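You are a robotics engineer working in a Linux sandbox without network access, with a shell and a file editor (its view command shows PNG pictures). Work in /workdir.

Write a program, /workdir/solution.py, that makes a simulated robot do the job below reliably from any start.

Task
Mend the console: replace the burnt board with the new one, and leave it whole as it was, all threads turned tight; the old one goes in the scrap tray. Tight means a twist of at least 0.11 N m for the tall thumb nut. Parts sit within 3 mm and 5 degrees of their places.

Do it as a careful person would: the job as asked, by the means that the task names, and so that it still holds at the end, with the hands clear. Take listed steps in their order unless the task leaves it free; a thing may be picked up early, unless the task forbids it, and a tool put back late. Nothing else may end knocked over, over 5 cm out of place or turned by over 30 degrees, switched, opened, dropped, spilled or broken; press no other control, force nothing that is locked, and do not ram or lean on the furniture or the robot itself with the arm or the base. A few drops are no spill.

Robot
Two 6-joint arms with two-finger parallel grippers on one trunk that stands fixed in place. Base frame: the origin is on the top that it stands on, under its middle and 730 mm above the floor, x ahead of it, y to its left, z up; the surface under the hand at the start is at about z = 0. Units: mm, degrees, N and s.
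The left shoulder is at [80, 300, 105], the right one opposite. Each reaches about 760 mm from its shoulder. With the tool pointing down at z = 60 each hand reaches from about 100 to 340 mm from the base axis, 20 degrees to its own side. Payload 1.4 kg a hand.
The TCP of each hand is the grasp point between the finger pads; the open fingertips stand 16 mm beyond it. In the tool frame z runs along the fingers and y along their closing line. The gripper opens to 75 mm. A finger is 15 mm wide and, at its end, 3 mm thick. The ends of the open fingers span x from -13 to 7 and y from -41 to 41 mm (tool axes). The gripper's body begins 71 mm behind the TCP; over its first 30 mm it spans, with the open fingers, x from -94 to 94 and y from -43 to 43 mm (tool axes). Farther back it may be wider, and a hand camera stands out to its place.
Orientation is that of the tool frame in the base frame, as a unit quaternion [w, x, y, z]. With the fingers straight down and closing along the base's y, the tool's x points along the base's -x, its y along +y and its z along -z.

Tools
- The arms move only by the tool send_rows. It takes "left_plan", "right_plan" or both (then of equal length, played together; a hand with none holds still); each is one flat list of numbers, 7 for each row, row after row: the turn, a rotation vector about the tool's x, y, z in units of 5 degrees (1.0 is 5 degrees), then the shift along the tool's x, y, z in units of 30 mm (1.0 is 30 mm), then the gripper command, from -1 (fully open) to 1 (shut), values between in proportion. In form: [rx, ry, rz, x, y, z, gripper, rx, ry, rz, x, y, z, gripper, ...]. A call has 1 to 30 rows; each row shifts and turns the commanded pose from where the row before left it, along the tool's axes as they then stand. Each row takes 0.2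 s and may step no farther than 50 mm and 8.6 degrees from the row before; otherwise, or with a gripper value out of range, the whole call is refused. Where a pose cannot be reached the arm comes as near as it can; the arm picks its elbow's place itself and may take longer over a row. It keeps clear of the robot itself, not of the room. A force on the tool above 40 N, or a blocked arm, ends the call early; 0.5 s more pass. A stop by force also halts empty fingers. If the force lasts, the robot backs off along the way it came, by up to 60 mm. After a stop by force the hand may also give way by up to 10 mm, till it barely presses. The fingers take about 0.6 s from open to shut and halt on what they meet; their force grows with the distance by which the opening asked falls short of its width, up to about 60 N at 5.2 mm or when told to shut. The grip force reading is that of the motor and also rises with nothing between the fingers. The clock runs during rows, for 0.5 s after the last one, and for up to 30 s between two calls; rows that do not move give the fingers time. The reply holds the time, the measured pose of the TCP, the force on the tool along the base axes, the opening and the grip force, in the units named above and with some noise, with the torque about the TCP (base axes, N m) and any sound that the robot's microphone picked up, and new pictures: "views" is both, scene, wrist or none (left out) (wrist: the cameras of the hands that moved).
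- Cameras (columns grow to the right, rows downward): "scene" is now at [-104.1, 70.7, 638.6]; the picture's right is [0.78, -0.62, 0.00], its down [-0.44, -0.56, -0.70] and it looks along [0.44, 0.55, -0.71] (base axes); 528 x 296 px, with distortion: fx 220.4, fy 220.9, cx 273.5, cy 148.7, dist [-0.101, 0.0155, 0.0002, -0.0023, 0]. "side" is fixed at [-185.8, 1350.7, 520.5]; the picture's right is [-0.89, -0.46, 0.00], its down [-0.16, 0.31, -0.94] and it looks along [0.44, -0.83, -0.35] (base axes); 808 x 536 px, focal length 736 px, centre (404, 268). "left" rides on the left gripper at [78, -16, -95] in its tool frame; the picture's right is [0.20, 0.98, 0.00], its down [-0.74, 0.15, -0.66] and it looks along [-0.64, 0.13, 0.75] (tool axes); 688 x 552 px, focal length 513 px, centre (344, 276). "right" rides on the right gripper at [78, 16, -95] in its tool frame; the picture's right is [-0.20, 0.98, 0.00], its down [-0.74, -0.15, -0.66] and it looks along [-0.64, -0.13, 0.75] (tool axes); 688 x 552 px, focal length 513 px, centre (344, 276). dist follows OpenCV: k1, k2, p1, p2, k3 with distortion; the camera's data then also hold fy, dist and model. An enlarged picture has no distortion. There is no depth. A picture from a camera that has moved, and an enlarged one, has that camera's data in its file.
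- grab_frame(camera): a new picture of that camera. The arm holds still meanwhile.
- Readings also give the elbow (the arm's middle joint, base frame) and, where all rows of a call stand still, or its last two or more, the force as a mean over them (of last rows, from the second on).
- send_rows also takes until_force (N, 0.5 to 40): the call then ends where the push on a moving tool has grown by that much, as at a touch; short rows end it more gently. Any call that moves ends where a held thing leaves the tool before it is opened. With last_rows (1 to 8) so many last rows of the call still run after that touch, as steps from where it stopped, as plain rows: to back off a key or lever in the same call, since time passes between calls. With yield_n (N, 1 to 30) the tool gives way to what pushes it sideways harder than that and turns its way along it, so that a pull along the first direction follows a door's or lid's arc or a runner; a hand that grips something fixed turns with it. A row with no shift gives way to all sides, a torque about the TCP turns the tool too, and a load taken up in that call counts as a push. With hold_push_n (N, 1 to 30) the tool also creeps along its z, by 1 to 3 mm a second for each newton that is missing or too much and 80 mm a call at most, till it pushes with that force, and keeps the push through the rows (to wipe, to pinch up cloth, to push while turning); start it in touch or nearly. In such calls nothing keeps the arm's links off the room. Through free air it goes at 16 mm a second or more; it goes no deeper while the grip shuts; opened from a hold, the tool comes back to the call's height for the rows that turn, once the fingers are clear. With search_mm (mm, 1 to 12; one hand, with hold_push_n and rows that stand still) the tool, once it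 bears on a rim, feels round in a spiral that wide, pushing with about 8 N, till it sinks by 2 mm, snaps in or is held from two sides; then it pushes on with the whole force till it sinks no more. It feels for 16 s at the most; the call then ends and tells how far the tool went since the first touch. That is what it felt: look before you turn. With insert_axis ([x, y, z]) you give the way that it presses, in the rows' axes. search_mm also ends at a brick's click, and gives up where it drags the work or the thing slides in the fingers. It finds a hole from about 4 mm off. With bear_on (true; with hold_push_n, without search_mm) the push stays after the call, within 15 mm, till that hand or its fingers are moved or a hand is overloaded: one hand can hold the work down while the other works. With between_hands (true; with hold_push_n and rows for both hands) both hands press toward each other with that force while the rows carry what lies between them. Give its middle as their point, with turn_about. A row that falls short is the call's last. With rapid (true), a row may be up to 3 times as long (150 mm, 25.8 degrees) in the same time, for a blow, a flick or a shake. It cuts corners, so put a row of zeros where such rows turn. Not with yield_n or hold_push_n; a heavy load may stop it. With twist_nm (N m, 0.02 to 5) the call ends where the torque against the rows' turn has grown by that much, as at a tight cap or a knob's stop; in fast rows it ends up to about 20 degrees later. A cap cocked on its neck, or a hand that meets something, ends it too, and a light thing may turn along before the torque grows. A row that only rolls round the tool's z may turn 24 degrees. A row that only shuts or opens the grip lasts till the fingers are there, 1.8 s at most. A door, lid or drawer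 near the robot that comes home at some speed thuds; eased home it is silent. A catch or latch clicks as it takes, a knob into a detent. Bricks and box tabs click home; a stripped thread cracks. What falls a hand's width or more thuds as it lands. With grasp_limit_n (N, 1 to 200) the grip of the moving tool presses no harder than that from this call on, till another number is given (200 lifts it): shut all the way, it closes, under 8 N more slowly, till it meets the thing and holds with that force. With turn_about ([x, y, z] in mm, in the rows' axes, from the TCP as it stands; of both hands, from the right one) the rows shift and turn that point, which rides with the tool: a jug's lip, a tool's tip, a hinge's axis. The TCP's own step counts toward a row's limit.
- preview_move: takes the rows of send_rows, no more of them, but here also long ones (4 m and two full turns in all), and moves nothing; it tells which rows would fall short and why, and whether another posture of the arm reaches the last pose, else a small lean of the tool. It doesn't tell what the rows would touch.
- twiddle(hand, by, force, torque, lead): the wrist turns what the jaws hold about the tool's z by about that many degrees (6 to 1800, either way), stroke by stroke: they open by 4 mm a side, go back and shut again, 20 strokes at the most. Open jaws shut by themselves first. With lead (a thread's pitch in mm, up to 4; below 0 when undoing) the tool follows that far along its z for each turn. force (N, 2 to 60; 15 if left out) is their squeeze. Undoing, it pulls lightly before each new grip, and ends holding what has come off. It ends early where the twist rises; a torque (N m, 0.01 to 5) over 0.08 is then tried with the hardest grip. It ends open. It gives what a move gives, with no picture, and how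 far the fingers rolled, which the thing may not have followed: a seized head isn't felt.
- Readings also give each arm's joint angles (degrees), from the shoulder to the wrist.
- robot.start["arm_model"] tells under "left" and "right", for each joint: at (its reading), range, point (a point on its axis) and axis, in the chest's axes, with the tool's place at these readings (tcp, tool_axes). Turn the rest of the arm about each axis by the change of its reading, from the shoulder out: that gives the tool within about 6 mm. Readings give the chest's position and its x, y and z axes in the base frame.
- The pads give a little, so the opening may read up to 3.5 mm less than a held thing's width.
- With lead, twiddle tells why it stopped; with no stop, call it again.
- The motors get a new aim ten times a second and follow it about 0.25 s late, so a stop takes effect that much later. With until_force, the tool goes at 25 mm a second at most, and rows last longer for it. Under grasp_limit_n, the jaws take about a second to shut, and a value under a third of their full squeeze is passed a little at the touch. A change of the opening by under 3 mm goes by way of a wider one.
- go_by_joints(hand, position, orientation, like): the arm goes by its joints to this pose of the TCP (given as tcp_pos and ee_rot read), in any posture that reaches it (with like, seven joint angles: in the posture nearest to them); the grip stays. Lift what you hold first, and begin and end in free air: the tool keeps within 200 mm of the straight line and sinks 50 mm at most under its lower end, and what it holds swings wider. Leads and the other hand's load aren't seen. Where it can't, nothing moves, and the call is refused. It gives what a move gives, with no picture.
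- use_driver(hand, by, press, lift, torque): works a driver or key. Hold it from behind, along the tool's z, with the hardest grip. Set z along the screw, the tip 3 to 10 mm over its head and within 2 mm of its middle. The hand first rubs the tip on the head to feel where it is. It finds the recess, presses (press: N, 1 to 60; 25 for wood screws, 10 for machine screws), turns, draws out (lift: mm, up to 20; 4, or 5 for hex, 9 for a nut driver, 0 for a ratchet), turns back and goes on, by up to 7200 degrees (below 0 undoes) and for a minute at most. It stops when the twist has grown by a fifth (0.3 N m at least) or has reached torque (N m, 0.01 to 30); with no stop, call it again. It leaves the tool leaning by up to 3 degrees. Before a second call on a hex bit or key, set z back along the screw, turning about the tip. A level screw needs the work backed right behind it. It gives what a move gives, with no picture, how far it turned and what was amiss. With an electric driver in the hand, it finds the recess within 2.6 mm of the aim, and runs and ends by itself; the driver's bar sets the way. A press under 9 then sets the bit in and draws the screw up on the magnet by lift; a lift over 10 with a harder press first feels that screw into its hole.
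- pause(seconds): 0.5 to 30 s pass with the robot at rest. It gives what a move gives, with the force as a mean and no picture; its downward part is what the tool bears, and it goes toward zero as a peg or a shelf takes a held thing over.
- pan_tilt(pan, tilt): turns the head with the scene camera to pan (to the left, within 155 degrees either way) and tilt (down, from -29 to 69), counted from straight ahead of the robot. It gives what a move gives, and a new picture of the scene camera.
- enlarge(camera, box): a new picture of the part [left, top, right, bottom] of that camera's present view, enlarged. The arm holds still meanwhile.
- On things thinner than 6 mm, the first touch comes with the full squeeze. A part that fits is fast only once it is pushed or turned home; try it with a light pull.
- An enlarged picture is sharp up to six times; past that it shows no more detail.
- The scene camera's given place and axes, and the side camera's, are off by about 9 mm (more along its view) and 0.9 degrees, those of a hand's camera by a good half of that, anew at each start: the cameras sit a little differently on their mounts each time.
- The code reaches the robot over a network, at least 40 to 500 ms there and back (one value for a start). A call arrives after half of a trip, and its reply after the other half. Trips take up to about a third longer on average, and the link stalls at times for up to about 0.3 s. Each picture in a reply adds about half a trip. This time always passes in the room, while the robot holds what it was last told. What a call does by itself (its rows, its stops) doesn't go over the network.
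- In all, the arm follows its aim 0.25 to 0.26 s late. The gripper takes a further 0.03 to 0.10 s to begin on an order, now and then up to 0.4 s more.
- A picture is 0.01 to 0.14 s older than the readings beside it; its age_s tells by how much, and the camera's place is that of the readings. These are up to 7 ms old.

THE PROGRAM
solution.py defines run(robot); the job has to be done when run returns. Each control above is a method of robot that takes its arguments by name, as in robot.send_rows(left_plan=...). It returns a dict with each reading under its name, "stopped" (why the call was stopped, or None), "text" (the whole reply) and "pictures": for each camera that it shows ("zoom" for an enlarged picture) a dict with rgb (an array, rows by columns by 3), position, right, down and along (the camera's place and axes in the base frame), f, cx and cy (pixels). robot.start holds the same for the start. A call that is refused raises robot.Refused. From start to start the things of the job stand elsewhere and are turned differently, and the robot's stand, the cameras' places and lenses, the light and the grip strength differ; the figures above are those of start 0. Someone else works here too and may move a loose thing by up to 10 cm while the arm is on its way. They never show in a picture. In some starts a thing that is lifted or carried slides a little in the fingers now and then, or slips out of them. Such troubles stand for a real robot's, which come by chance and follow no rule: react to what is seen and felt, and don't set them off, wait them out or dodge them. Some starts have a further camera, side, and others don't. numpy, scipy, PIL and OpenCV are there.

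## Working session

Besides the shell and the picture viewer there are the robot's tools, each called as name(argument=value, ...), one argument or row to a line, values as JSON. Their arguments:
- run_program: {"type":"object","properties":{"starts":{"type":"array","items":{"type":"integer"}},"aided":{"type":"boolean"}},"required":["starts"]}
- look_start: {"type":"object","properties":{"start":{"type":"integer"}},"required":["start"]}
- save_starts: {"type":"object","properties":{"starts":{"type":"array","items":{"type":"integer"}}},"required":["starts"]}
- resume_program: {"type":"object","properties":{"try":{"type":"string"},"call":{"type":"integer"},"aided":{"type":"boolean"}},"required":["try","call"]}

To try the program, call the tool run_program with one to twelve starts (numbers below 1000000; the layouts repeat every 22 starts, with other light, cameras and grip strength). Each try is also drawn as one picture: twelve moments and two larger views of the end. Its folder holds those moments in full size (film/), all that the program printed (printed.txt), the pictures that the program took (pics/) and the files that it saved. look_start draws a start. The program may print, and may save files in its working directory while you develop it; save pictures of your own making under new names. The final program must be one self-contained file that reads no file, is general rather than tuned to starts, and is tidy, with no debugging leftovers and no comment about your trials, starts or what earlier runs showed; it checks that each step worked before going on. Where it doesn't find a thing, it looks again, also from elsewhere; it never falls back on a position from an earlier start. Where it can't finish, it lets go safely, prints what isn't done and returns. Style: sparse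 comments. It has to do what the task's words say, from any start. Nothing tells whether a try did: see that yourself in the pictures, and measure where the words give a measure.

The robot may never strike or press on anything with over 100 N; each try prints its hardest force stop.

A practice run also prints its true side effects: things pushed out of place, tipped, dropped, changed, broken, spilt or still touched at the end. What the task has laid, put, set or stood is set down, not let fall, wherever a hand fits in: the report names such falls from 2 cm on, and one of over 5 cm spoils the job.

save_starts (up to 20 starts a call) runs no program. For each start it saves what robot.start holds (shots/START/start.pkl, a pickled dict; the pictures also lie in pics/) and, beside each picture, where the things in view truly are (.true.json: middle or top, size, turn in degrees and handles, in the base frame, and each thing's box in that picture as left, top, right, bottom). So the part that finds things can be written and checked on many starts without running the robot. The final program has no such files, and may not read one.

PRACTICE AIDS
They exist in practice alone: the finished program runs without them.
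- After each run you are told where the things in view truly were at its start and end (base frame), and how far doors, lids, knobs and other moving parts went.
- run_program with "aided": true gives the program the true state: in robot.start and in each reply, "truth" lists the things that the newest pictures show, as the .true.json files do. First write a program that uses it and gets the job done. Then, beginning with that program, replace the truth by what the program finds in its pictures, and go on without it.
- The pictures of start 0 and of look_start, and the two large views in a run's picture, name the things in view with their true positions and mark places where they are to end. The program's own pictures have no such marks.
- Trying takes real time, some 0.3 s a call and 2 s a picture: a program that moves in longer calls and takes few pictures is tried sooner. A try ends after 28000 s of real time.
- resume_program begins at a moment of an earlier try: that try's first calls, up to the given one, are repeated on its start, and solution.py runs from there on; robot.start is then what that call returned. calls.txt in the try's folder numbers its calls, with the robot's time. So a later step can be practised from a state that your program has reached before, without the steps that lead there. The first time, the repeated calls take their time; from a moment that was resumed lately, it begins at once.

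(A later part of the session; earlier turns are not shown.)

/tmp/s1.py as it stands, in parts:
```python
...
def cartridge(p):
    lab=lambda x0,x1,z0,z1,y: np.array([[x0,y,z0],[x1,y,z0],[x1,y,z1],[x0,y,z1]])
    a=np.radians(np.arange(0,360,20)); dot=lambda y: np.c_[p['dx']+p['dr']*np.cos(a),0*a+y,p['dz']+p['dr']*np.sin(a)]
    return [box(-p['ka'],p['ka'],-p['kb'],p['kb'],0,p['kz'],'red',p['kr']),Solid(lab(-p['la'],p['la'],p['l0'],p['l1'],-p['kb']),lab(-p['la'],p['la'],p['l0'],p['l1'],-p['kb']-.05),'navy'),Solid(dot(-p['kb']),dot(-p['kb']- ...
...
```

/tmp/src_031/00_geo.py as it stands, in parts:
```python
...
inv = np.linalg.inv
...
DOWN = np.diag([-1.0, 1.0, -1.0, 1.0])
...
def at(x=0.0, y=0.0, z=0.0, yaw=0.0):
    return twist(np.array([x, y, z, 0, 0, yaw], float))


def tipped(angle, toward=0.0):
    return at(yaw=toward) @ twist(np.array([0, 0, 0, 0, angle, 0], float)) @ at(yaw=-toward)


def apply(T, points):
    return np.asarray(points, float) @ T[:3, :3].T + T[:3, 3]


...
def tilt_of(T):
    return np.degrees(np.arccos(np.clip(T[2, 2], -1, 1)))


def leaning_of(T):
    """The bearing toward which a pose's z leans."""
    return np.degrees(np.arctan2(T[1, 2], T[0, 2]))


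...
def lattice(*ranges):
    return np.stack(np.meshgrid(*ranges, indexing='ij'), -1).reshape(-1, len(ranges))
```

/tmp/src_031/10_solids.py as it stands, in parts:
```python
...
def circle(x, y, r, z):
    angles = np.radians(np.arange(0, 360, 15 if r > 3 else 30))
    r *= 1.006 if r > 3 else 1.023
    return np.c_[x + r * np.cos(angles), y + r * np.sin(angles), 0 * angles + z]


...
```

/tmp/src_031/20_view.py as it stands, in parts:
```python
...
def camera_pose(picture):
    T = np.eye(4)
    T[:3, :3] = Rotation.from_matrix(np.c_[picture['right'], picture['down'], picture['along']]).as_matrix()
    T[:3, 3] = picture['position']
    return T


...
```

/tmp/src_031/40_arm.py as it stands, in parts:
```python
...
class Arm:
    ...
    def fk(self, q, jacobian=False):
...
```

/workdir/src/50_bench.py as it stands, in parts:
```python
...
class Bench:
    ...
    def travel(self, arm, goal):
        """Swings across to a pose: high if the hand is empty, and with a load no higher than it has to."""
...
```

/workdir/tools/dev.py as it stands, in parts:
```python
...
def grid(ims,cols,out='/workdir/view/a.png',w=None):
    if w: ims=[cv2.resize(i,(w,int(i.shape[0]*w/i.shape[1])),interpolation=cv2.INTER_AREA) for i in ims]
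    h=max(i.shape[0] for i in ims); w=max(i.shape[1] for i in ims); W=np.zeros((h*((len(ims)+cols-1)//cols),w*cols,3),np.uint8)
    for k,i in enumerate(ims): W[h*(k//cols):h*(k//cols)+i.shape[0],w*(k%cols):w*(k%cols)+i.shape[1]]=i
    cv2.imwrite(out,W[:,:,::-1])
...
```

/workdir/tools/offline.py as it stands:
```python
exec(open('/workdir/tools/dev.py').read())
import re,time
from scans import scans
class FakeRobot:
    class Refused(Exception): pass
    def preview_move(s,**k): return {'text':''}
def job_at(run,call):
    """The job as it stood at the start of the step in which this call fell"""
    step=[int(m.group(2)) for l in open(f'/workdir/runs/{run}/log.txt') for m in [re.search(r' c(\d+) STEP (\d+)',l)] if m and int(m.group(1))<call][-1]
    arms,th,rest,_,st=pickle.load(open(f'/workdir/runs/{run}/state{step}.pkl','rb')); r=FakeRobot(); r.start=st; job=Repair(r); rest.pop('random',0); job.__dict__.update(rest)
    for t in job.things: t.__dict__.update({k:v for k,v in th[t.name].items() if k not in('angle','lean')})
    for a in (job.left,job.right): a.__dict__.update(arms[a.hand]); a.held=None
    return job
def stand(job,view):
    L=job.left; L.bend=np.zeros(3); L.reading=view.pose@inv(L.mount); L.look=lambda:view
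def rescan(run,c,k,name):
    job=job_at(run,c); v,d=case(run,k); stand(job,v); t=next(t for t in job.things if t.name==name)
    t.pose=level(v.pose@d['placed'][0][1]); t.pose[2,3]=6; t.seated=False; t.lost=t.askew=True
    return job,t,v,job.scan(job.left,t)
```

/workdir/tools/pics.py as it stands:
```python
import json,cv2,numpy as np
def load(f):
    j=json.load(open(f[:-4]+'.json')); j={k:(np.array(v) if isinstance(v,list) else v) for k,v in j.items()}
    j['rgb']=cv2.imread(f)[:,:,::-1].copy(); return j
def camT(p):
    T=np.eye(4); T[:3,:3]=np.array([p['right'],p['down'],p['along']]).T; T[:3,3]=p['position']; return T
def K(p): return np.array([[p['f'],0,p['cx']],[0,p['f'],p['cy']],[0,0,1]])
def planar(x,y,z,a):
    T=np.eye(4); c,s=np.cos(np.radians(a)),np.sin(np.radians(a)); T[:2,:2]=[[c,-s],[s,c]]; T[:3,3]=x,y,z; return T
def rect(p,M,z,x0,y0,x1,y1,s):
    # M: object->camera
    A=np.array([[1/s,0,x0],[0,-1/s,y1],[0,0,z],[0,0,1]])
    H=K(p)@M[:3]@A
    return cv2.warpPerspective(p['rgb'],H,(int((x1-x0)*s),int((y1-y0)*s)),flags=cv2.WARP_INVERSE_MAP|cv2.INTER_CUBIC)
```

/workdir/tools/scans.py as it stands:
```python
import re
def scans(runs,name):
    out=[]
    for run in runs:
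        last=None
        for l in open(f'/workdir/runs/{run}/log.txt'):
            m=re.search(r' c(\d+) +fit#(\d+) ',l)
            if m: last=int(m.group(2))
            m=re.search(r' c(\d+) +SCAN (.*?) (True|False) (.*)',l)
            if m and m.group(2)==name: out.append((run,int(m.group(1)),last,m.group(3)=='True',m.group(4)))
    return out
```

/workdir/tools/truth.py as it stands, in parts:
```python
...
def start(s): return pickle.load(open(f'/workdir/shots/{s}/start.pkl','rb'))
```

```bash
cd /workdir && export OMP_NUM_THREADS=1; cat tools/pic.py; sed -n 297,335p runs/031_start200/log.txt | cut -c1-200; python3 tools/pic.py 3 460 031_190:180 031_190:212 031_190:214 031_190:225 031_190:231 031_190:250
```

```text
import sys,glob,re,cv2,numpy as np
exec(open('/workdir/tools/dev.py').read())
# pic.py cols width run:call ... : the first picture taken in or after that call
ims=[]
for a in sys.argv[3:]:
    run,c=a.split(':'); run=run.replace('_','_start')
    ks=[(int(m[1]),int(m[2])) for l in open(f'/workdir/runs/{run}/log.txt') for m in [re.search(r' c(\d+) +fit#(\d+) ',l)] if m and int(m[1])>=int(c)]
    v,d=case(run,ks[0][1]); im=(255*(v.rgb/255.)**.7).astype(np.uint8).copy()
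    cv2.putText(im,f'{run[-3:]}:{ks[0][0]} #{ks[0][1]}',(5,540),0,.9,(255,255,0),2); ims.append(im)
grid(ims,int(sys.argv[1]),w=int(sys.argv[2]))
 442.1 c226   PINCH thumb nut (array([348. , 285. ,  31.6, -70.6,   0. ,   0. ]), 'w 19.5 theta 79 room 1.4', array([-1.3, -1.1, 11. ]))
 452.5 c227     mv go 14 [344.9 286.6  73.1 -70.2   1.4  -0.2] err [-3.1  1.6 -0.5  0.2  1.4  0.4] F [0.5 0.1 0.9] M 0.04 gap 50.1
 452.5 c228   fit#46 thumb nut@77 0.75 [-0.8 -5.8 -2.6 -0.6  0.4  0. ]
 452.5 c228   see thumb nut [341.7 297.6  18.5 -75.7] tilt 80 6.3 bend [ 0.8 -2. ]
 455.1 c229     mv go 4 [341.5 287.   47.5 -70.2   0.3  -0.4] err [-0.6  0.2 -0.2  0.   0.1 -0.2] F [ 2.4  0.2 -0.7] M -0.06 gap 33.0
 455.1 c230   fit#47 thumb nut@77 0.62 [-0.1  0.6  0.9 -6.8 -0.1  0. ]
 455.1 c230   see thumb nut [342.5 296.8  18.8 -75.7] tilt 80 2.7 bend [ 0.8 -2. ]
 457.0 c231     mv go 4 [348.4 287.   32.3 -63.7   0.6  -0.2] err [ 4.   0.7  0.3  0.3 -0.8 -0.5] F [-2.6 -0.5 -0.8] M -0.02 gap 33.0
 458.1 c232     mv settle 1 [344.7 287.1  32.6 -63.    1.2  -0.2] err [ 0.3  0.8  0.6  0.3 -0.1  0.3] F [ 2.6 -0.7  0. ] M -0.04 gap 33.0
 459.8 c233    grip (0, 30) 19.2 [342.7 287.   32.7 -62.7   1.5  -0.1]
 459.8 c233   CLASP thumb nut True False 19.5
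 461.1 c234     mv go 3 [342.1 287.   38.9 -62.7   2.2  -0.2] err [-0.6 -0.  -1.8  0.1  0.6 -0. ] F [-0.1 -0.6 -1.6] M -0.05 gap 19.2
 462.1 c235     mv go 2 [342.  287.   42.8 -62.7   2.2  -0.2] err [-0.7 -0.  -1.9  0.1  0.6 -0. ] F [-0.6 -0.4 -2. ] M 0.0 gap 19.2
 462.1 c235  > put_aside left
 462.1 c236  spot for thumb nut [255.  390.    6.    6.6]
 462.1 c236   PLACE thumb nut [244.2 389.   12.6  12. ] tilt 79 lean 0
 467.6 c237     mv go 17 [252.2 387.8  40.9  17.1   0.2   0. ] err [-2.1 -0.8 -2.2 -0.   0.1 -0.2] F [ 0.7 -0.4  1.1] M 0.01 gap 19.2
 467.6 c238   HELD off [ -88.2 -188.5    1.7  -80.1   48.    97.8] inhand [ 11.8  -1.   12.9   9.1 -78.8  -9. ]
 469.1 c239     mv go 1 [253.7 388.6  38.9  17.6   0.2  -0.1] err [-0.6 -0.  -1.3  0.1  0.2  0.3] F [-1.9  0.1 -0.1] M -0.04 gap 19.2
 470.6 c240     mv touch 1 [254.7 388.3  35.9  17.5  -0.2   0.1] err [ 0.4 -0.3  0.  -0.1 -0.2  0.2] F [ 0.2 -0.2  0.6] M 0.0 gap 19.2
 472.1 c241     mv touch 1 [254.1 389.2  32.3  17.3   0.2  -0.1] err [-0.2  0.6 -0.6  0.1  0.2 -0.1] F [ 0.3 -0.3  0.8] M 0.0 gap 19.2
 473.5 c242     mv touch 1 [254.3 388.5  30.4  17.4   0.1   0.1] err [ 0.  -0.1  0.5 -0.1  0.1  0.1] F [ 0.1 -0.1  0.4] M -0.04 gap 19.2
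 475.0 c243     mv touch 1 [255.3 389.8  27.7  17.5  -0.2  -0.1] err [ 1.   1.2  0.8  0.1 -0.2  0.2] F [ 0.1 -0.8  0.8] M -0.04 gap 19.2
 476.5 c244     mv touch 1 [254.9 388.4  25.4  17.2  -0.1  -0.1] err [ 0.6 -0.2  1.5  0.1 -0.1 -0.1] F [0.5 0.7 2.9] M -0.02 gap 19.2
 478.0 c245     mv touch 1 [254.6 389.2  25.7  17.3  -0.1   0.1] err [ 0.3  0.6  4.8 -0.1 -0.1 -0.1] F [ 1.  -0.   6.3] M 0.03 gap 19.2
 478.0 c245    touch -0.7665109586483858
 480.4 c247    grip (36.2,) 36.1 [254.4 388.8  25.9  17.4  -0.1  -0. ]
 482.1 c248     mv go 5 [255.  388.3  60.6  17.2  -0.8  -0.4] err [ 0.6 -0.5  0.7  0.3 -0.8 -0.1] F [-1.  -0.8 -0.8] M 0.0 gap 36.1
 482.1 c248  > recover left thumb nut
 483.6 c249     mv go 4 [255.2 388.6  86.7  17.2  -0.9  -0.4] err [ 0.2  0.3  1.1  0.  -0.1  0. ] F [ 0.   0.1 -1.6] M -0.02 gap 36.1
 484.8 c250    grip (60,) 60.2 [254.1 388.1  87.7  17.2  -0.8  -0.4]
 484.8 c250  > hunt left thumb nut
 486.6 c251     mv go 4 [226.9 378.1 137.5  24.5  -0.7  -0.3] err [-1.2  0.2  2.5  0.3 -0.7 -0.4] F [ 0.1 -1.1 -2. ] M -0.05 gap 75.0
 486.6 c252   fit#48 thumb nut@0 NONE
 486.6 c252   fit#49 thumb nut@77 0.75 [2.  3.  0.3 5.2 1.1 0. ]
 486.6 c252   fit#50 thumb nut@77 0.73 [-0.2  0.8  0.6  1.5 -0.1  0. ]
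 486.6 c252   see thumb nut [245.2 392.4  11.1  11.7] tilt 81 0.9 bend [ 0.8 -2. ]
 486.6 c252   SCAN thumb nut True tilt 81 dir 4 [256.1 393.2  12.8]
 486.6 c252  > bring new board
```

View /workdir/view/a.png

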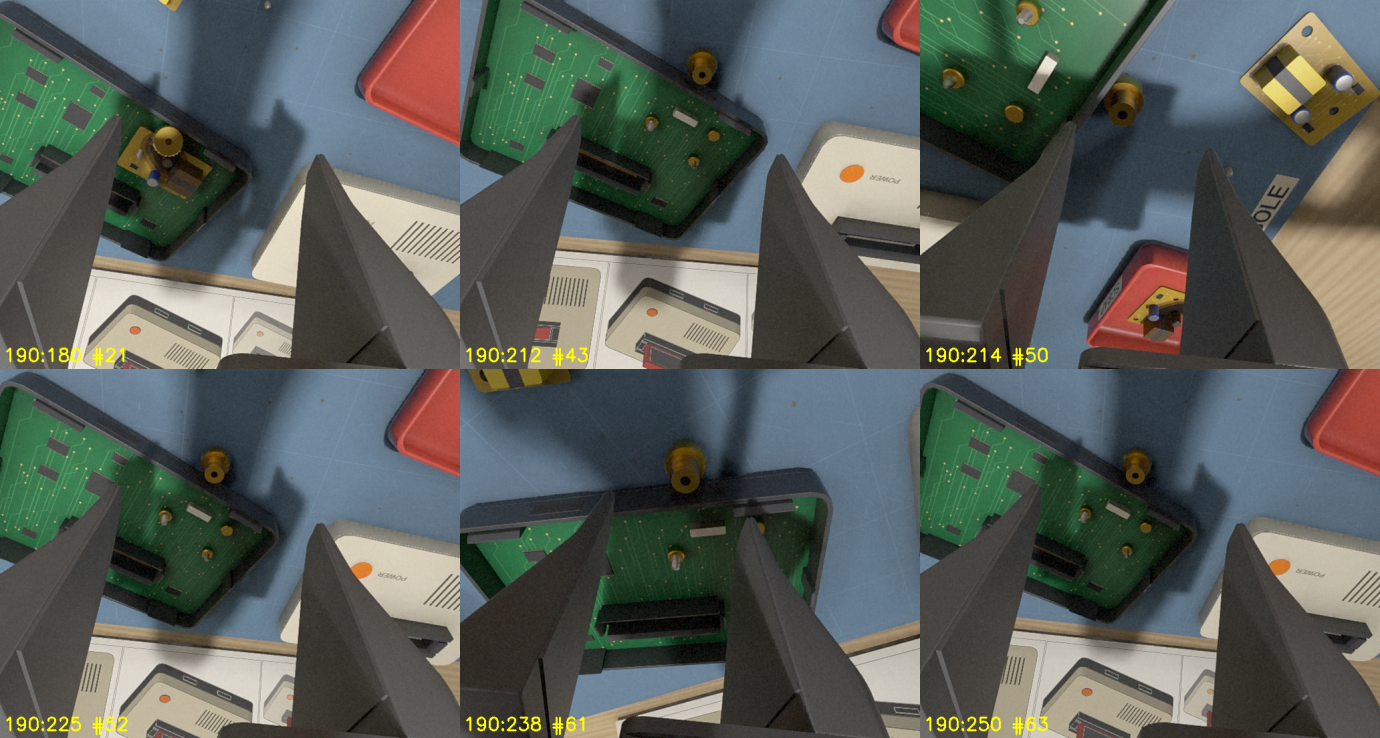

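```bash
cd /workdir && ls runs/031_start200/film runs/031_start200/ | head -40; python3 - <<'EOF'
import cv2,glob,numpy as np
fs=sorted(glob.glob('/workdir/runs/031_start200/film/*'))
ims=[cv2.imread(f) for f in fs]; print([(f.split('/')[-1],i.shape) for f,i in zip(fs,ims)])
c=[cv2.resize(i[:110,130:400],None,fx=1.7,fy=1.7,interpolation=cv2.INTER_CUBIC) for i in ims if i.shape[:2]==(296,528)][3:12]
cv2.imwrite('/workdir/view/a.png',np.vstack([np.hstack(c[k:k+3]) for k in (0,3,6)]))
EOF
grep -n "heard\|thud" runs/031_start200/log.txt | cut -c1-150
```

```text
runs/031_start200/:
calls.txt
film
film.png
fit
log.pkl
log.txt
pics
printed.txt
solution.py
state0.pkl
state1.pkl
state2.pkl
state3.pkl
state4.pkl
state5.pkl
state6.pkl

runs/031_start200/film:
00_0s.png
01_31s.png
02_65s.png
03_99s.png
04_150s.png
05_244s.png
06_351s.png
07_538s.png
08_634s.png
09_744s.png
10_920s.png
11_1063s.png
[('00_0s.png', (400, 640, 3)), ('01_31s.png', (400, 640, 3)), ('02_65s.png', (400, 640, 3)), ('03_99s.png', (400, 640, 3)), ('04_150s.png', (400, 640, 3)), ('05_244s.png', (400, 640, 3)), ('06_351s.png', (400, 640, 3)), ('07_538s.png', (400, 640, 3)), ('08_634s.png', (400, 640, 3)), ('09_744s.png', (400, 640, 3)), ('10_920s.png', (400, 640, 3)), ('11_1063s.png', (400, 640, 3))]
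27:  56.2 c30   ! send_rows {'heard': 'pop'}
61:  93.5 c55   ! send_rows {'heard': 'pop'}Traceback (most recent call last):
  File "<stdin>", line 5, in <module>
    return _nx.concatenate(arrs, 1, dtype=dtype, casting=casting)
           ~~~~~~~~~~~~~~~^^^^^^^^^^^^^^^^^^^^^^^^^^^^^^^^^^^^^^^
ValueError: need at least one array to concatenate
```

View /workdir/view/a.png

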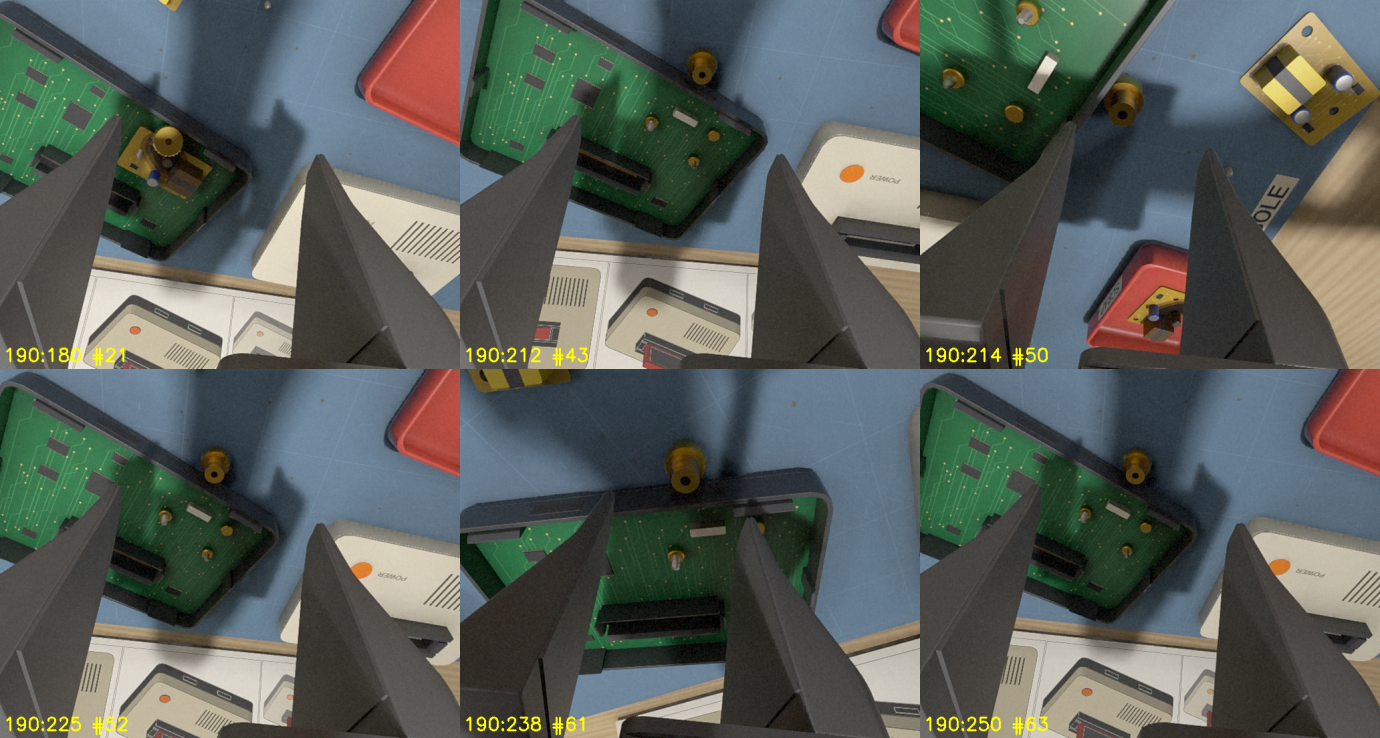

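```bash
cd /workdir && export OMP_NUM_THREADS=1; python3 tools/pic.py 4 345 031_200:44 031_200:175 031_200:179 031_200:200 031_200:222 031_200:226 031_200:252 031_200:309 031_200:312 031_200:318 031_200:360 031_200:430;  sed -n 444,470p runs/031_start200/log.txt | cut -c1-160
```

```text
 586.8 c308 STEP 6 turn the thumb nut tight
 586.8 c308  > bring thumb nut
 586.8 c309   PINCH thumb nut (array([261.9, 393.9,  24.2,  -6.1,  34.3,  -3.6]), 'w 19.6 theta 45 room 2.2', array([-3.3,  1.4, 11.5]))
 594.1 c310     mv go 15 [256.6 391.2  67.2  -6.9  31.6  -4.4] err [-5.2 -2.7  1.2 -1.1  1.5  0.1] F [-2.9 -1.2 -0.9] M -0.05 gap 50.1
 594.1 c311   fit#94 thumb nut@77 0.78 [-1.1  2.7 -5.1  2.5 -0.   0. ]
 594.1 c311   see thumb nut [239.8 394.6  11.5  11.7] tilt 81 5.7 bend [ 1.4 -2.1]
 596.6 c312     mv go 4 [255.5 393.5  39.7  -8.5  34.3  -4.9] err [-1.  -1.8 -0.8 -0.5  0.2  0.2] F [ 0.8 -0.4  2.1] M 0.07 gap 32.8
 597.6 c313     mv settle 1 [260.3 395.6  40.3  -8.1  33.4  -5.5] err [ 3.8  0.3 -0.2  0.1 -0.9  0.1] F [ 0.3 -0.1 -1.1] M -0.01 gap 32.8
 598.8 c314     mv settle 1 [257.  395.   40.2  -7.8  33.9  -5.5] err [ 0.5 -0.3 -0.3  0.3 -0.3  0.3] F [2.3 0.9 0.3] M 0.0 gap 32.8
 598.8 c315   fit#95 thumb nut@77 0.80 [ 0.7 -1.1  2.6 -0.4 -0.1 -0. ]
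 598.8 c315   see thumb nut [242.5 393.6  11.2  11.5] tilt 81 2.9 bend [ 1.4 -2.1]
 600.9 c316     mv go 5 [258.  395.   30.1  -8.   34.4  -5.3] err [-1.2  0.5  5.8  0.   0.4 -0.1] F [ 1.3 -0.6  4.9] M -0.02 gap 32.8
 602.0 c317     mv settle 1 [257.9 395.2  30.   -8.   34.4  -5.3] err [-1.3  0.7  5.7  0.   0.5 -0.1] F [ 1.9 -0.3  5.8] M -0.04 gap 32.8
 603.2 c318     mv settle 1 [257.9 395.1  29.8  -8.   34.5  -5.5] err [-1.3  0.6  5.5  0.3  0.5 -0.2] F [3.6 0.6 7.8] M -0.08 gap 32.8
 604.3 c319     mv settle 1 [257.6 395.4  29.6  -8.   34.6  -5.7] err [-1.6  0.9  5.3  0.4  0.7 -0.3] F [3.8 0.  9.6] M -0.02 gap 32.8
 606.0 c320    grip (0, 30) 19.9 [257.5 398.2  29.2  -8.4  34.6  -6.6]
 606.0 c320   CLASP thumb nut True False 19.6
 607.2 c321     mv go 2 [259.8 397.1  30.2  -8.3  34.   -6.2] err [ 2.3 -1.1 -7.  -0.3 -0.8  0.3] F [ 0.9 -0.1 -2.6] M 0.0 gap 19.9
 608.7 c322     mv go 4 [260.5 397.6  37.1  -8.2  33.7  -6.4] err [ 3.  -0.6 -8.1 -0.1 -1.2  0.3] F [ 0.2 -0.1 -0.6] M 0.02 gap 19.9
 609.8 c323     mv go 2 [260.7 397.5  37.8  -8.3  33.8  -6.4] err [ 3.2 -0.7 -3.4 -0.2 -1.1  0.2] F [-0.7  0.  -0.6] M 0.04 gap 19.9
 609.8 c323  > put_aside left
 609.8 c323  spot for thumb nut None
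 609.8 c354  spot for thumb nut [345.  -15.    6.   26.2]
 609.8 c354   PLACE thumb nut [343.1 -16.3   7.3  26. ] tilt 12 lean 32
 609.8 c354 INJECTED drop thumb nut 25 32
 626.3 c356 TROUBLE the thumb nut has slipped from the fingers ['bring', 'put_aside', 'set_down', 'travel', 'travel', 'go', 'spoilt', 'play']
 626.3 c356  > regroup
```

View /workdir/view/a.png

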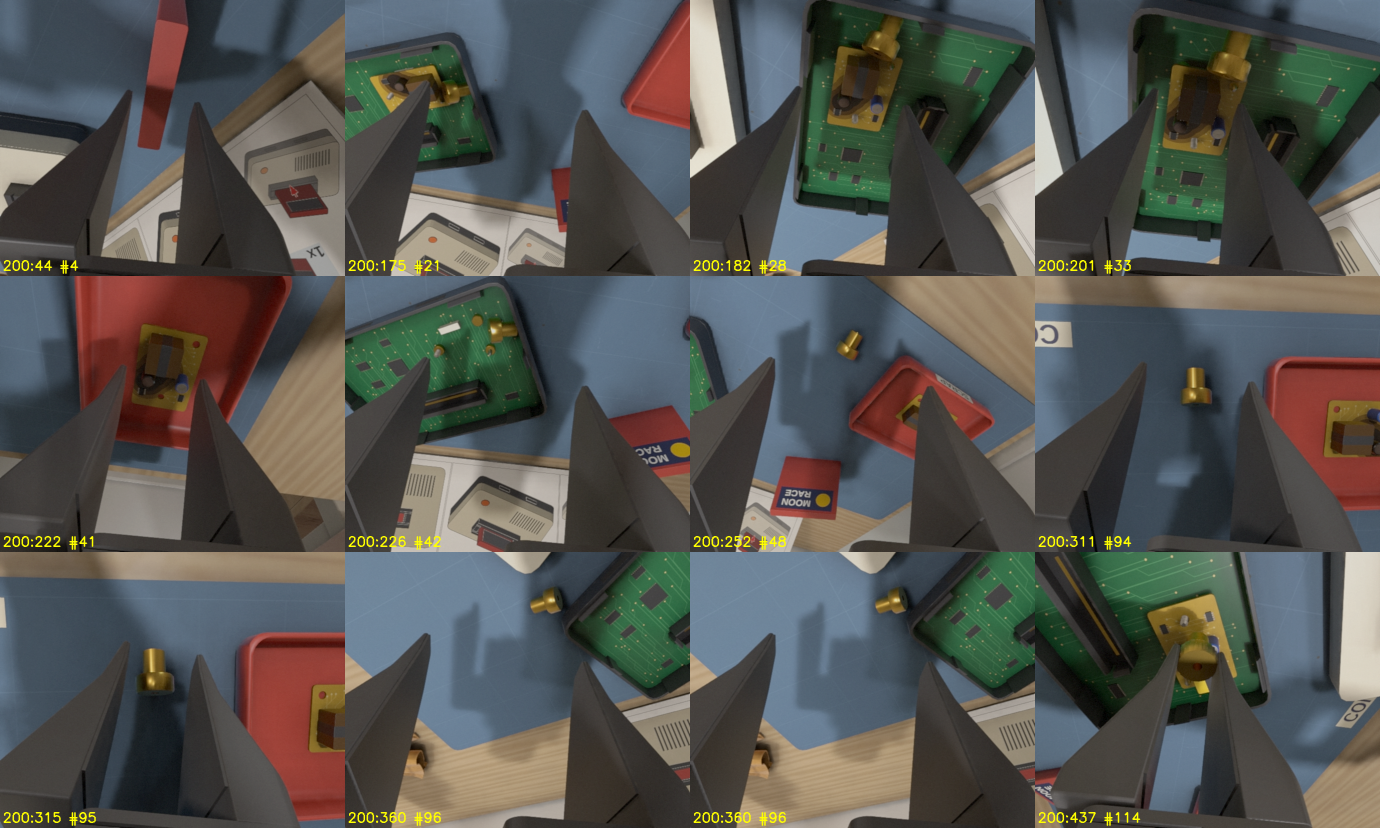

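```bash
cd /workdir && python3 - <<'EOF'
import cv2,glob,numpy as np
fs=sorted(glob.glob('/workdir/runs/031_start200/film/*'))
ims=[cv2.imread(f) for f in fs]
c=[cv2.resize(i[:130,190:460],None,fx=1.7,fy=1.7,interpolation=cv2.INTER_CUBIC) for i in ims][2:11]
cv2.imwrite('/workdir/view/a.png',np.vstack([np.hstack(c[k:k+3]) for k in (0,3,6)]))
EOF
sed -n 31,54p runs/031_start200/log.txt | cut -c1-160; sed -n 196,232p runs/031_start200/log.txt | cut -c1-160
```

```text
  58.7 c31  spot for cartridge [435.  450.    6.  -61.9]
  58.7 c31   PLACE cartridge [435.  450.    6.  -61.9] tilt 0 lean 0
  63.0 c32     mv go 17 [434.1 448.8 105.4 -61.6   0.4   0.1] err [-1.4 -0.3 -0.4  0.2  0.5  0.3] F [-4.5 -1.3 -2.9] M 0.02 gap 13.4
  63.0 c33   fit#3 cartridge 0.75 [-0.5 -0.   0.6  0.4  0.1  0.1]
  63.0 c33   HELD off [-181.7  102.8   23.6    0.     0.5   -0.2] inhand [-1.5  0.5  1.7  0.4 -0.4  0.1]
  65.3 c34     mv go 5 [436.4 449.2  82.7 -62.2   0.1   0.3] err [ 0.3  0.3  0.4  0.2 -0.1 -0.1] F [0.3 0.6 0.4] M 0.03 gap 13.4
  66.8 c35     mv touch 1 [436.3 448.6  78.6 -62.2   0.1   0.5] err [ 0.2 -0.3 -1.1 -0.  -0.1 -0.1] F [ 0.4 -0.3  0.7] M 0.05 gap 13.4
  68.2 c36     mv touch 1 [437.1 448.7  77.5 -62.2  -0.    0.5] err [ 1.  -0.2  0.8  0.  -0.2 -0.1] F [ 0.4 -0.1  0.5] M -0.02 gap 13.4
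  69.7 c37     mv touch 1 [436.7 448.8  73.2 -62.2  -0.    0.5] err [ 0.6 -0.1 -0.5  0.  -0.2 -0.1] F [0.6 0.4 0.7] M -0.04 gap 13.4
  71.2 c38     mv touch 1 [435.7 448.6  70.3 -62.2   0.3   0.6] err [-0.4 -0.3 -0.4 -0.1  0.1 -0.1] F [ 0.2 -0.2  0.5] M -0.03 gap 13.4
  72.7 c39     mv touch 1 [435.9 448.7  69.8 -62.2   0.1   0.5] err [-0.2 -0.2  2.1 -0.  -0.1 -0.1] F [ 0.9 -0.1  2.7] M -0.02 gap 13.4
  74.2 c40     mv touch 1 [435.9 448.8  69.7 -61.9   0.1   0.5] err [-0.2 -0.1  5.  -0.  -0.1  0.1] F [ 2.6 -0.3  6.7] M 0.03 gap 13.4
  74.2 c40    touch -1.5907170181876893
  76.5 c42    grip (30.4,) 30.4 [435.9 448.9  70.2 -62.   -0.    0.3]
  78.2 c43     mv go 5 [439.3 450.  104.8 -62.   -0.8   0.2] err [ 3.4  1.1  0.6  0.2 -0.8  0. ] F [-3.8 -2.3 -0.8] M 0.0 gap 30.4
  78.2 c44   fit#4 cartridge 0.93 [ 0.3  2.7 -0.4  0.6  0.4  0.1]
  78.2 c44   see cartridge [436.8 449.7   4.  -61.7]  2.0 bend [ 0.3 -2.1]
  78.2 c44 STEP 2 take the top shell off
  81.5 c45     mv go 10 [429.4 240.8 111.7 -62.1   0.2   0.4] err [-0.6 -0.8  2.7 -0.5  0.2 -0.9] F [ 3.7 -1.1  1. ] M -0.05 gap 74.8
  81.5 c46   fit#5 top shell 0.87 [ 1.5 -1.   0.3 -0.6 -0.3 -0.4]
  81.5 c46   see top shell [409.4 229.   28.5 -61.6]  1.2 bend [ 0.9 -2.4]
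  83.5 c47     mv go 4 [428.9 241.7  85.6 -61.2   0.2  -0.2] err [-1.7  1.3  2.6  0.2  0.2  0.4] F [ 0.8 -0.2  0.5] M 0.01 gap 51.4
  84.6 c48     mv settle 1 [432.  239.9  83.7 -61.6  -0.4   0. ] err [ 1.4 -0.5  0.7 -0.  -0.4  0. ] F [-0.5 -0.3  1.5] M 0.07 gap 51.4
  85.8 c49     mv settle 1 [429.  241.1  81.5 -61.7   0.3  -0. ] err [-1.6  0.7 -1.5  0.   0.3 -0.1] F [0.1 0.1 0.3] M 0.05 gap 51.4
 332.9 c169  spot for thumb nut [315.  345.    6.  110.2]
 332.9 c169   PLACE thumb nut [315.  345.    6.  110.2] tilt 0 lean 0
 332.9 c169 INJECTED drop thumb nut 8 11
 337.6 c171 TROUBLE the thumb nut has slipped from the fingers ['unscrew', 'put_aside', 'set_down', 'travel', 'travel', 'go', 'spoilt', 'play']
 337.6 c171  > regroup
 337.6 c171  > recover left thumb nut
 339.0 c172     mv go 4 [331.2 323.3  95.7 105.3  -0.5  -0.2] err [ 0.2 -0.7 -1.6  0.1 -0.4 -0.3] F [ 0.2 -0.6 -1.6] M 0.0 gap 0.0
 340.5 c173    grip (60,) 60.1 [329.5 322.6  96.9 105.3  -0.2  -0.2]
 340.5 c173  > hunt left thumb nut
 345.1 c174     mv go 19 [299.9 320.6 133.3   5.6   0.4   0.1] err [-1.2 -1.  -1.7 -0.1  0.4  0.5] F [-3.2  0.  -1.1] M 0.02 gap 75.0
 345.1 c175   fit#21 thumb nut@0 NONE
 345.1 c175   fit#22 thumb nut@77 0.65 [ -6.7 -16.  -19.1 162.   -3.5 -27.4]
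 345.1 c175   fit#23 thumb nut@77 NONE
 345.1 c175   fit#24 console 0.71 [ 6.9  4.1  0.7  0.7 -0.7 -0.7]
 345.1 c175   see console [413.8 228.9   1.4 -61.7]  6.0 bend [ 1.4 -1.7]
 345.1 c175   fit#25 thumb nut@77 0.65 [1.5 1.3 0.6 1.9 0.6 0. ]
 345.1 c175   see thumb nut [354.2 299.4  13.8 -46.2] tilt 82 0.8 bend [ 1.4 -1.7]
 345.1 c175   SCAN thumb nut True tilt 82 dir -61 [359.5 289.9  15.3]
 345.1 c175  > recover left burnt board
 350.9 c176    grip (60,) 59.8 [298.5 319.6 134.9   4.7   1.6  -0. ]
 354.5 c177     mv go 14 [358.7 260.4  81.  -61.9   0.9  -0.2] err [-1.4 -0.9  0.1  0.2  0.9 -0.2] F [ 0.1 -0.4  0.9] M 0.01 gap 59.8
 354.5 c178   fit#26 console 0.69 [-6.5 -5.2  1.7 -0.6  1.1  0.1]
 354.5 c178   see console [406.1 232.1   3.1 -61.6]  8.3 bend [ 1.4 -1.7]
 354.5 c178   fit#27 burnt board 0.70 [ 1.2  0.8  1.8 -0.5  1.3  0. ]
 354.5 c178   MISFIT burnt board [ 1.2  0.8  1.8 -0.5  1.3  0. ]
 354.5 c178 STEP 3 undo the thumb nut
 354.5 c178 STEP 4 put the burnt board in the scrap tray
 354.5 c178  > hunt left scrap tray
 361.6 c179     mv go 20 [259.4 474.5 136.1  40.5  -0.1  -0.7] err [-1.   0.5  1.1  0.7 -0.1 -0.5] F [ 0.8 -0.4 -1.1] M -0.02 gap 74.8
 361.6 c180   see scrap tray [288.  508.6   6.   91.3]  15.8 bend [ 1.4 -1.7]
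 367.0 c181     mv go 20 [349.9 263.6  79.9 -61.5   0.8   0.1] err [-2.4 -0.7  0.3 -0.   0.8  0.1] F [ 0.8 -0.1  1.4] M 0.04 gap 49.8
 367.0 c182   fit#28 console 0.61 [-0.7  0.2 -0.2 -0.6  1.2 -0.1]
 367.0 c182   see console [406.  232.8   2.8 -61.8]  0.7 bend [ 1.4 -1.7]
 370.7 c183     mv go 4 [353.1 264.7  54.4 -61.9  -0.3   0.2] err [ 0.8 -0.5  1.1 -0.2 -0.3 -0.1] F [-0.4 -0.6  0.7] M 0.01 gap 39.8
 370.7 c184   fit#29 console 0.53 [ 0.3  3.   0.4 -0.4  1.1  0.2]
 370.7 c184   see console [408.8 233.9   3.3 -61.5]  3.0 bend [ 1.4 -1.7]
 373.9 c185     mv go 5 [357.1 265.1  37.6 -61.8  -0.5   0.3] err [ 2.2 -1.  -0.2 -0.3 -0.5 -0.2] F [ 0.1 -0.7  1.1] M 0.05 gap 39.8
```

View /workdir/view/a.png

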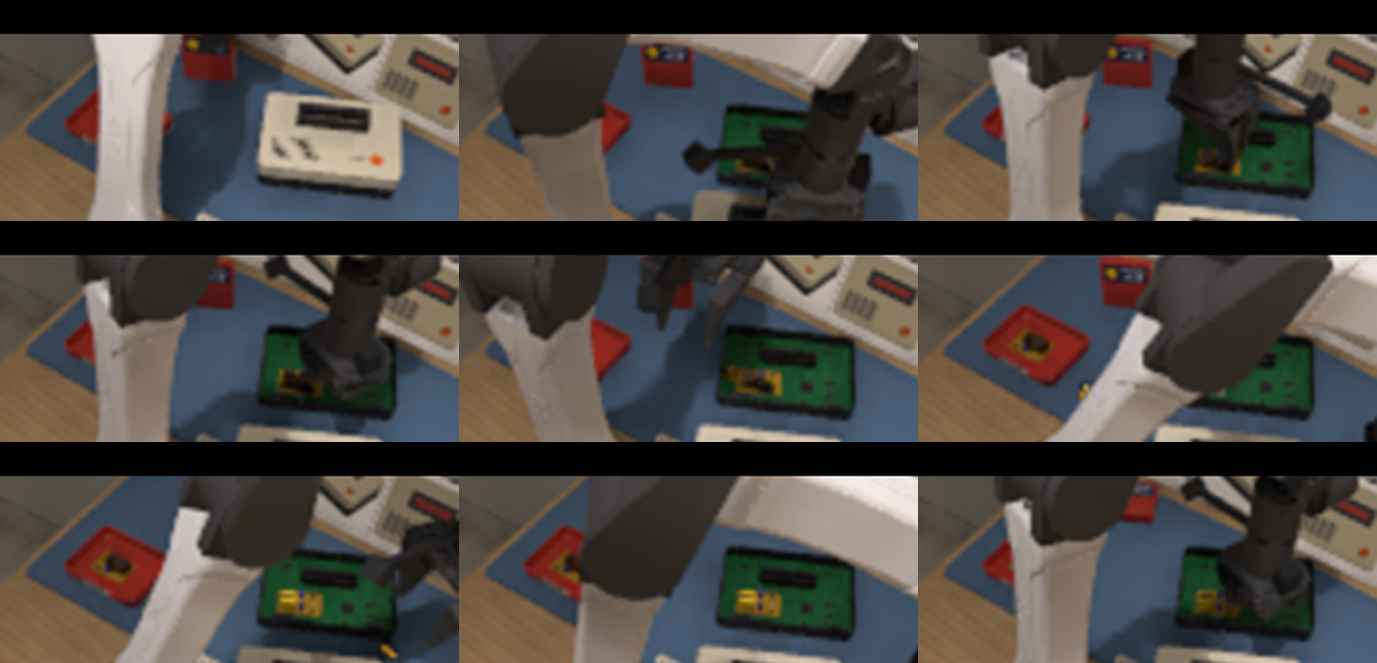

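```bash
cd /workdir && export OMP_NUM_THREADS=1; cat > /tmp/t19.py <<'EOF'
exec(open('/workdir/tools/offline.py').read())
run='031_start200'; job=job_at(run,330); L=job.left; LOG=pickle.load(open(f'/workdir/runs/{run}/log.pkl','rb'))
e=[l for l in LOG if l['call']==323][0]; L.q=e['q']; L.reading=L.fk(L.q); L.bend=np.array([1.4,-2.1,0]); L.gap=19.9; L.opening=0
nut=job.nut; L.held=nut; L.in_hand=inv(L.tool)@at(242.5,393.6,19)@tipped(81,4)
goal=at(343.1+5,-16.3+3,27+nut.berth,26)@tipped(32)@DOWN
got=[]; L.go=lambda *p,**k:got.extend(p)
job.travel(L,goal)
body=lattice(np.linspace(-94,94,20),np.linspace(-43,43,12),[-71,-86,-101])
S=job.cartridge.shape.solids[0]
for T in got:
    p=apply(inv(job.cartridge.pose)@T,body); d=(p@S.planes[:,:3].T+S.planes[:,3]).max(1)
    print(T[:3,3].round(),round(tilt_of(T@DOWN)),round(leaning_of(T@DOWN)),d.min().round(1),body[d.argmin()].round())
EOF
python3 /tmp/t19.py | head -14; grep -n "c35[3-9]\|c36[0-4]" runs/031_start200/log.txt | cut -c1-170; ls runs/031_start200/pics | sed -n 40,70p | tr '\n' ' '
```

```text
[261. 398.  52.] 37 -11 39.2 [ -94.   43. -101.]
[270. 387.  52.] 36 -10 35.7 [ -94.   43. -101.]
[279. 376.  52.] 34 -10 32.9 [ -94.   43. -101.]
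[287. 364.  52.] 33 -9 30.7 [ -94.   43. -101.]
[295. 353.  53.] 32 -9 33.2 [ -94.   43. -101.]
[303. 340.  62.] 31 -8 36.4 [ -94.   43. -101.]
[311. 327.  78.] 30 -7 44.5 [-94.  43. -86.]
[318. 314.  79.] 29 -6 53.8 [-94.  43. -71.]
[325. 301.  80.] 28 -4 64.7 [-84.  43. -71.]
[331. 287.  81.] 27 -3 76.4 [-74.  43. -71.]
[337. 272.  81.] 26 -1 88.3 [-94.  43. -71.]
[342. 258.  81.] 26 1 100.4 [-94.  43. -71.]
[347. 243.  81.] 25 3 112.8 [-94.  43. -71.]
[352. 228.  81.] 25 5 125.4 [-94.  43. -71.]
466: 609.8 c354  spot for thumb nut [345.  -15.    6.   26.2]
467: 609.8 c354   PLACE thumb nut [343.1 -16.3   7.3  26. ] tilt 12 lean 32
468: 609.8 c354 INJECTED drop thumb nut 25 32
469: 626.3 c356 TROUBLE the thumb nut has slipped from the fingers ['bring', 'put_aside', 'set_down', 'travel', 'travel', 'go', 'spoilt', 'play']
470: 626.3 c356  > regroup
471: 626.3 c356  > recover left thumb nut
472: 627.8 c357     mv go 4 [369.6  63.1  83.7  10.9 -16.1 -22.7] err [ 3.6 -2.2 -0.9 -0.7 -0.6  0.3] F [-1.4  2.2 -0.8] M -0.04 gap 0.0
473: 629.6 c358    grip (60,) 59.5 [368.7  63.6  85.5  11.  -16.  -22.9]
474: 629.6 c358  > hunt left thumb nut
475: 633.6 c359     mv go 16 [345.9  96.3 131.5 -35.3  -1.    0.1] err [ 1.8  0.8 -3.5  0.5 -0.1  0.5] F [ 0.5 -0.9 -1. ] M 0.04 gap 74.5
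476: 633.6 c360   fit#96 thumb nut@0 NONE
477: 633.6 c360   fit#97 thumb nut@77 0.77 [  5.9  31.8  20.6 -61.7   0.   10.3]
478: 633.6 c360   fit#98 console 0.66 [-5.1 -3.8  3.6  0.2  0.1  0.2]
479: 633.6 c360   see console [405.  236.2   7.6 -61.2]  6.3 bend [ 1.4 -2.1]
480: 633.6 c360   fit#99 top shell 0.92 [-0.  -2.4  0.2  0.2 -0.3  0.3]
481: 633.6 c360   see top shell [238.8 162.8   5.4 -61.3] tilt 1 2.5 bend [ 1.4 -2.1]
482: 633.6 c360   fit#100 thumb nut@77 0.77 [ 0.   0.1  0.  -0.5  0.  -0. ]
483: 633.6 c360   see thumb nut [371.3 104.7  10.5  87.8] tilt 80 0.3 bend [ 1.4 -2.1]
484: 633.6 c360   SCAN thumb nut True tilt 80 dir 91 [371.1 115.6  12.4]
485: 633.6 c360  > recover left new board
486: 638.1 c361    grip (60,) 59.5 [345.   96.8 132.8 -35.8  -0.6   0.4]
487: 640.6 c362     mv go 9 [349.1 266.8  82.6 -60.8   0.2   0. ] err [-1.9 -1.3 -4.5  0.   0.2  0.4] F [ 3.1 -0.6  0.1] M 0.02 gap 59.5
488: 640.6 c363   fit#101 console 0.67 [ 3.6  1.4 -4.5 -0.1  0.7  0.1]
489: 640.6 c363   see console [408.1 233.7   3.1 -61.1]  3.9 bend [ 1.4 -2.1]
490: 640.6 c363   fit#102 new board 0.84 [-0.2  0.   1.4 -0.2  0.8 -0.1]
491: 640.6 c363   MISFIT new board [-0.2  0.   1.4 -0.2  0.8 -0.1]
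492: 640.6 c363 STEP 6 turn the thumb nut tight
493: 640.6 c363  > bring thumb nut
494: 640.6 c363   PINCH thumb nut (array([368.9, 115.3,  25. ,  33.3,   0. ,   0. ]), 'w 26.7 theta 80 room 2.9', array([-2.6,  2.2, 11.2]))
495: 650.6 c364     mv go 18 [365.  119.6  61.3  33.1   1.8  -0.7] err [-3.9  4.3 -5.7  0.7  1.8 -0.3] F [0.7 0.9 0.3] M -0.05 gap 50.4
026_zoom.png 029_left.json 029_left.png 031_left.json 031_left.png 040_left.json 040_left.png 054_left.json 054_left.png 056_left.json 056_left.png 063_left.json 063_left.png 072_left.json 072_left.png 084_left.json 084_left.png 086_left.json 086_left.png 089_left.json 089_left.png 100_left.json 100_left.png 111_left.json 111_left.png 122_left.json 122_left.png 134_left.json 134_left.png 145_left.json 145_left.png 
```

```bash
cd /workdir && export OMP_NUM_THREADS=1; cat > /tmp/t20.py <<'EOF'
exec(open('/workdir/tools/dev.py').read())
ims=[]
for s in (0,2,5,7):
    fs=glob.glob(f'/workdir/shots/{s}/start.pkl')
    if not fs: continue
    st=pickle.load(open(fs[0],'rb'))
    for cam in ('side','scene'):
        if cam not in st['pictures']: continue
        p=st['pictures'][cam]; C=camera_pose(p); w,x,y,z=st['left_ee_rot']; T=at(*st['left_tcp_pos']); T[:3,:3]=Rotation.from_quat([x,y,z,w]).as_matrix()
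        def pr(P): q=apply(inv(C)@T,P); return q[:,:2]/q[:,2:]*p['f']+[p['cx'],p['cy']]
        c=pr(np.array([[0,0,-90.]]))[0]; h=int(190*p['f']/apply(inv(C),T[:3,3])[2]); k=450/(2*h); x0,y0=int(c[0]-h),int(c[1]-h)
        im=cv2.warpAffine(p['rgb'],np.array([[k,0,-x0*k],[0,k,-y0*k]],float),(450,450),flags=cv2.INTER_CUBIC); im=(255*(im/255.)**.6).astype(np.uint8).copy()
        for P,col in ((lattice([-94,94],[-43,43],[-71,-101]),(255,0,0)),(np.array([[0,0,16.],[78,-16,-95]]),(0,255,0)),(lattice([-150,-100,-50,0,50,100,150],[0],[-150]),(255,255,0))):
            for q in pr(P): cv2.circle(im,(int((q[0]-x0)*k),int((q[1]-y0)*k)),3,col,-1)
        ims.append(im)
grid(ims[:6],3)
EOF
python3 /tmp/t20.py; ls shots | head -30 | tr '\n' ' '
```

```text
0 1 10 11 12 13 14 15 16 17 18 19 2 20 21 3 4 5 6 7 8 9 
```

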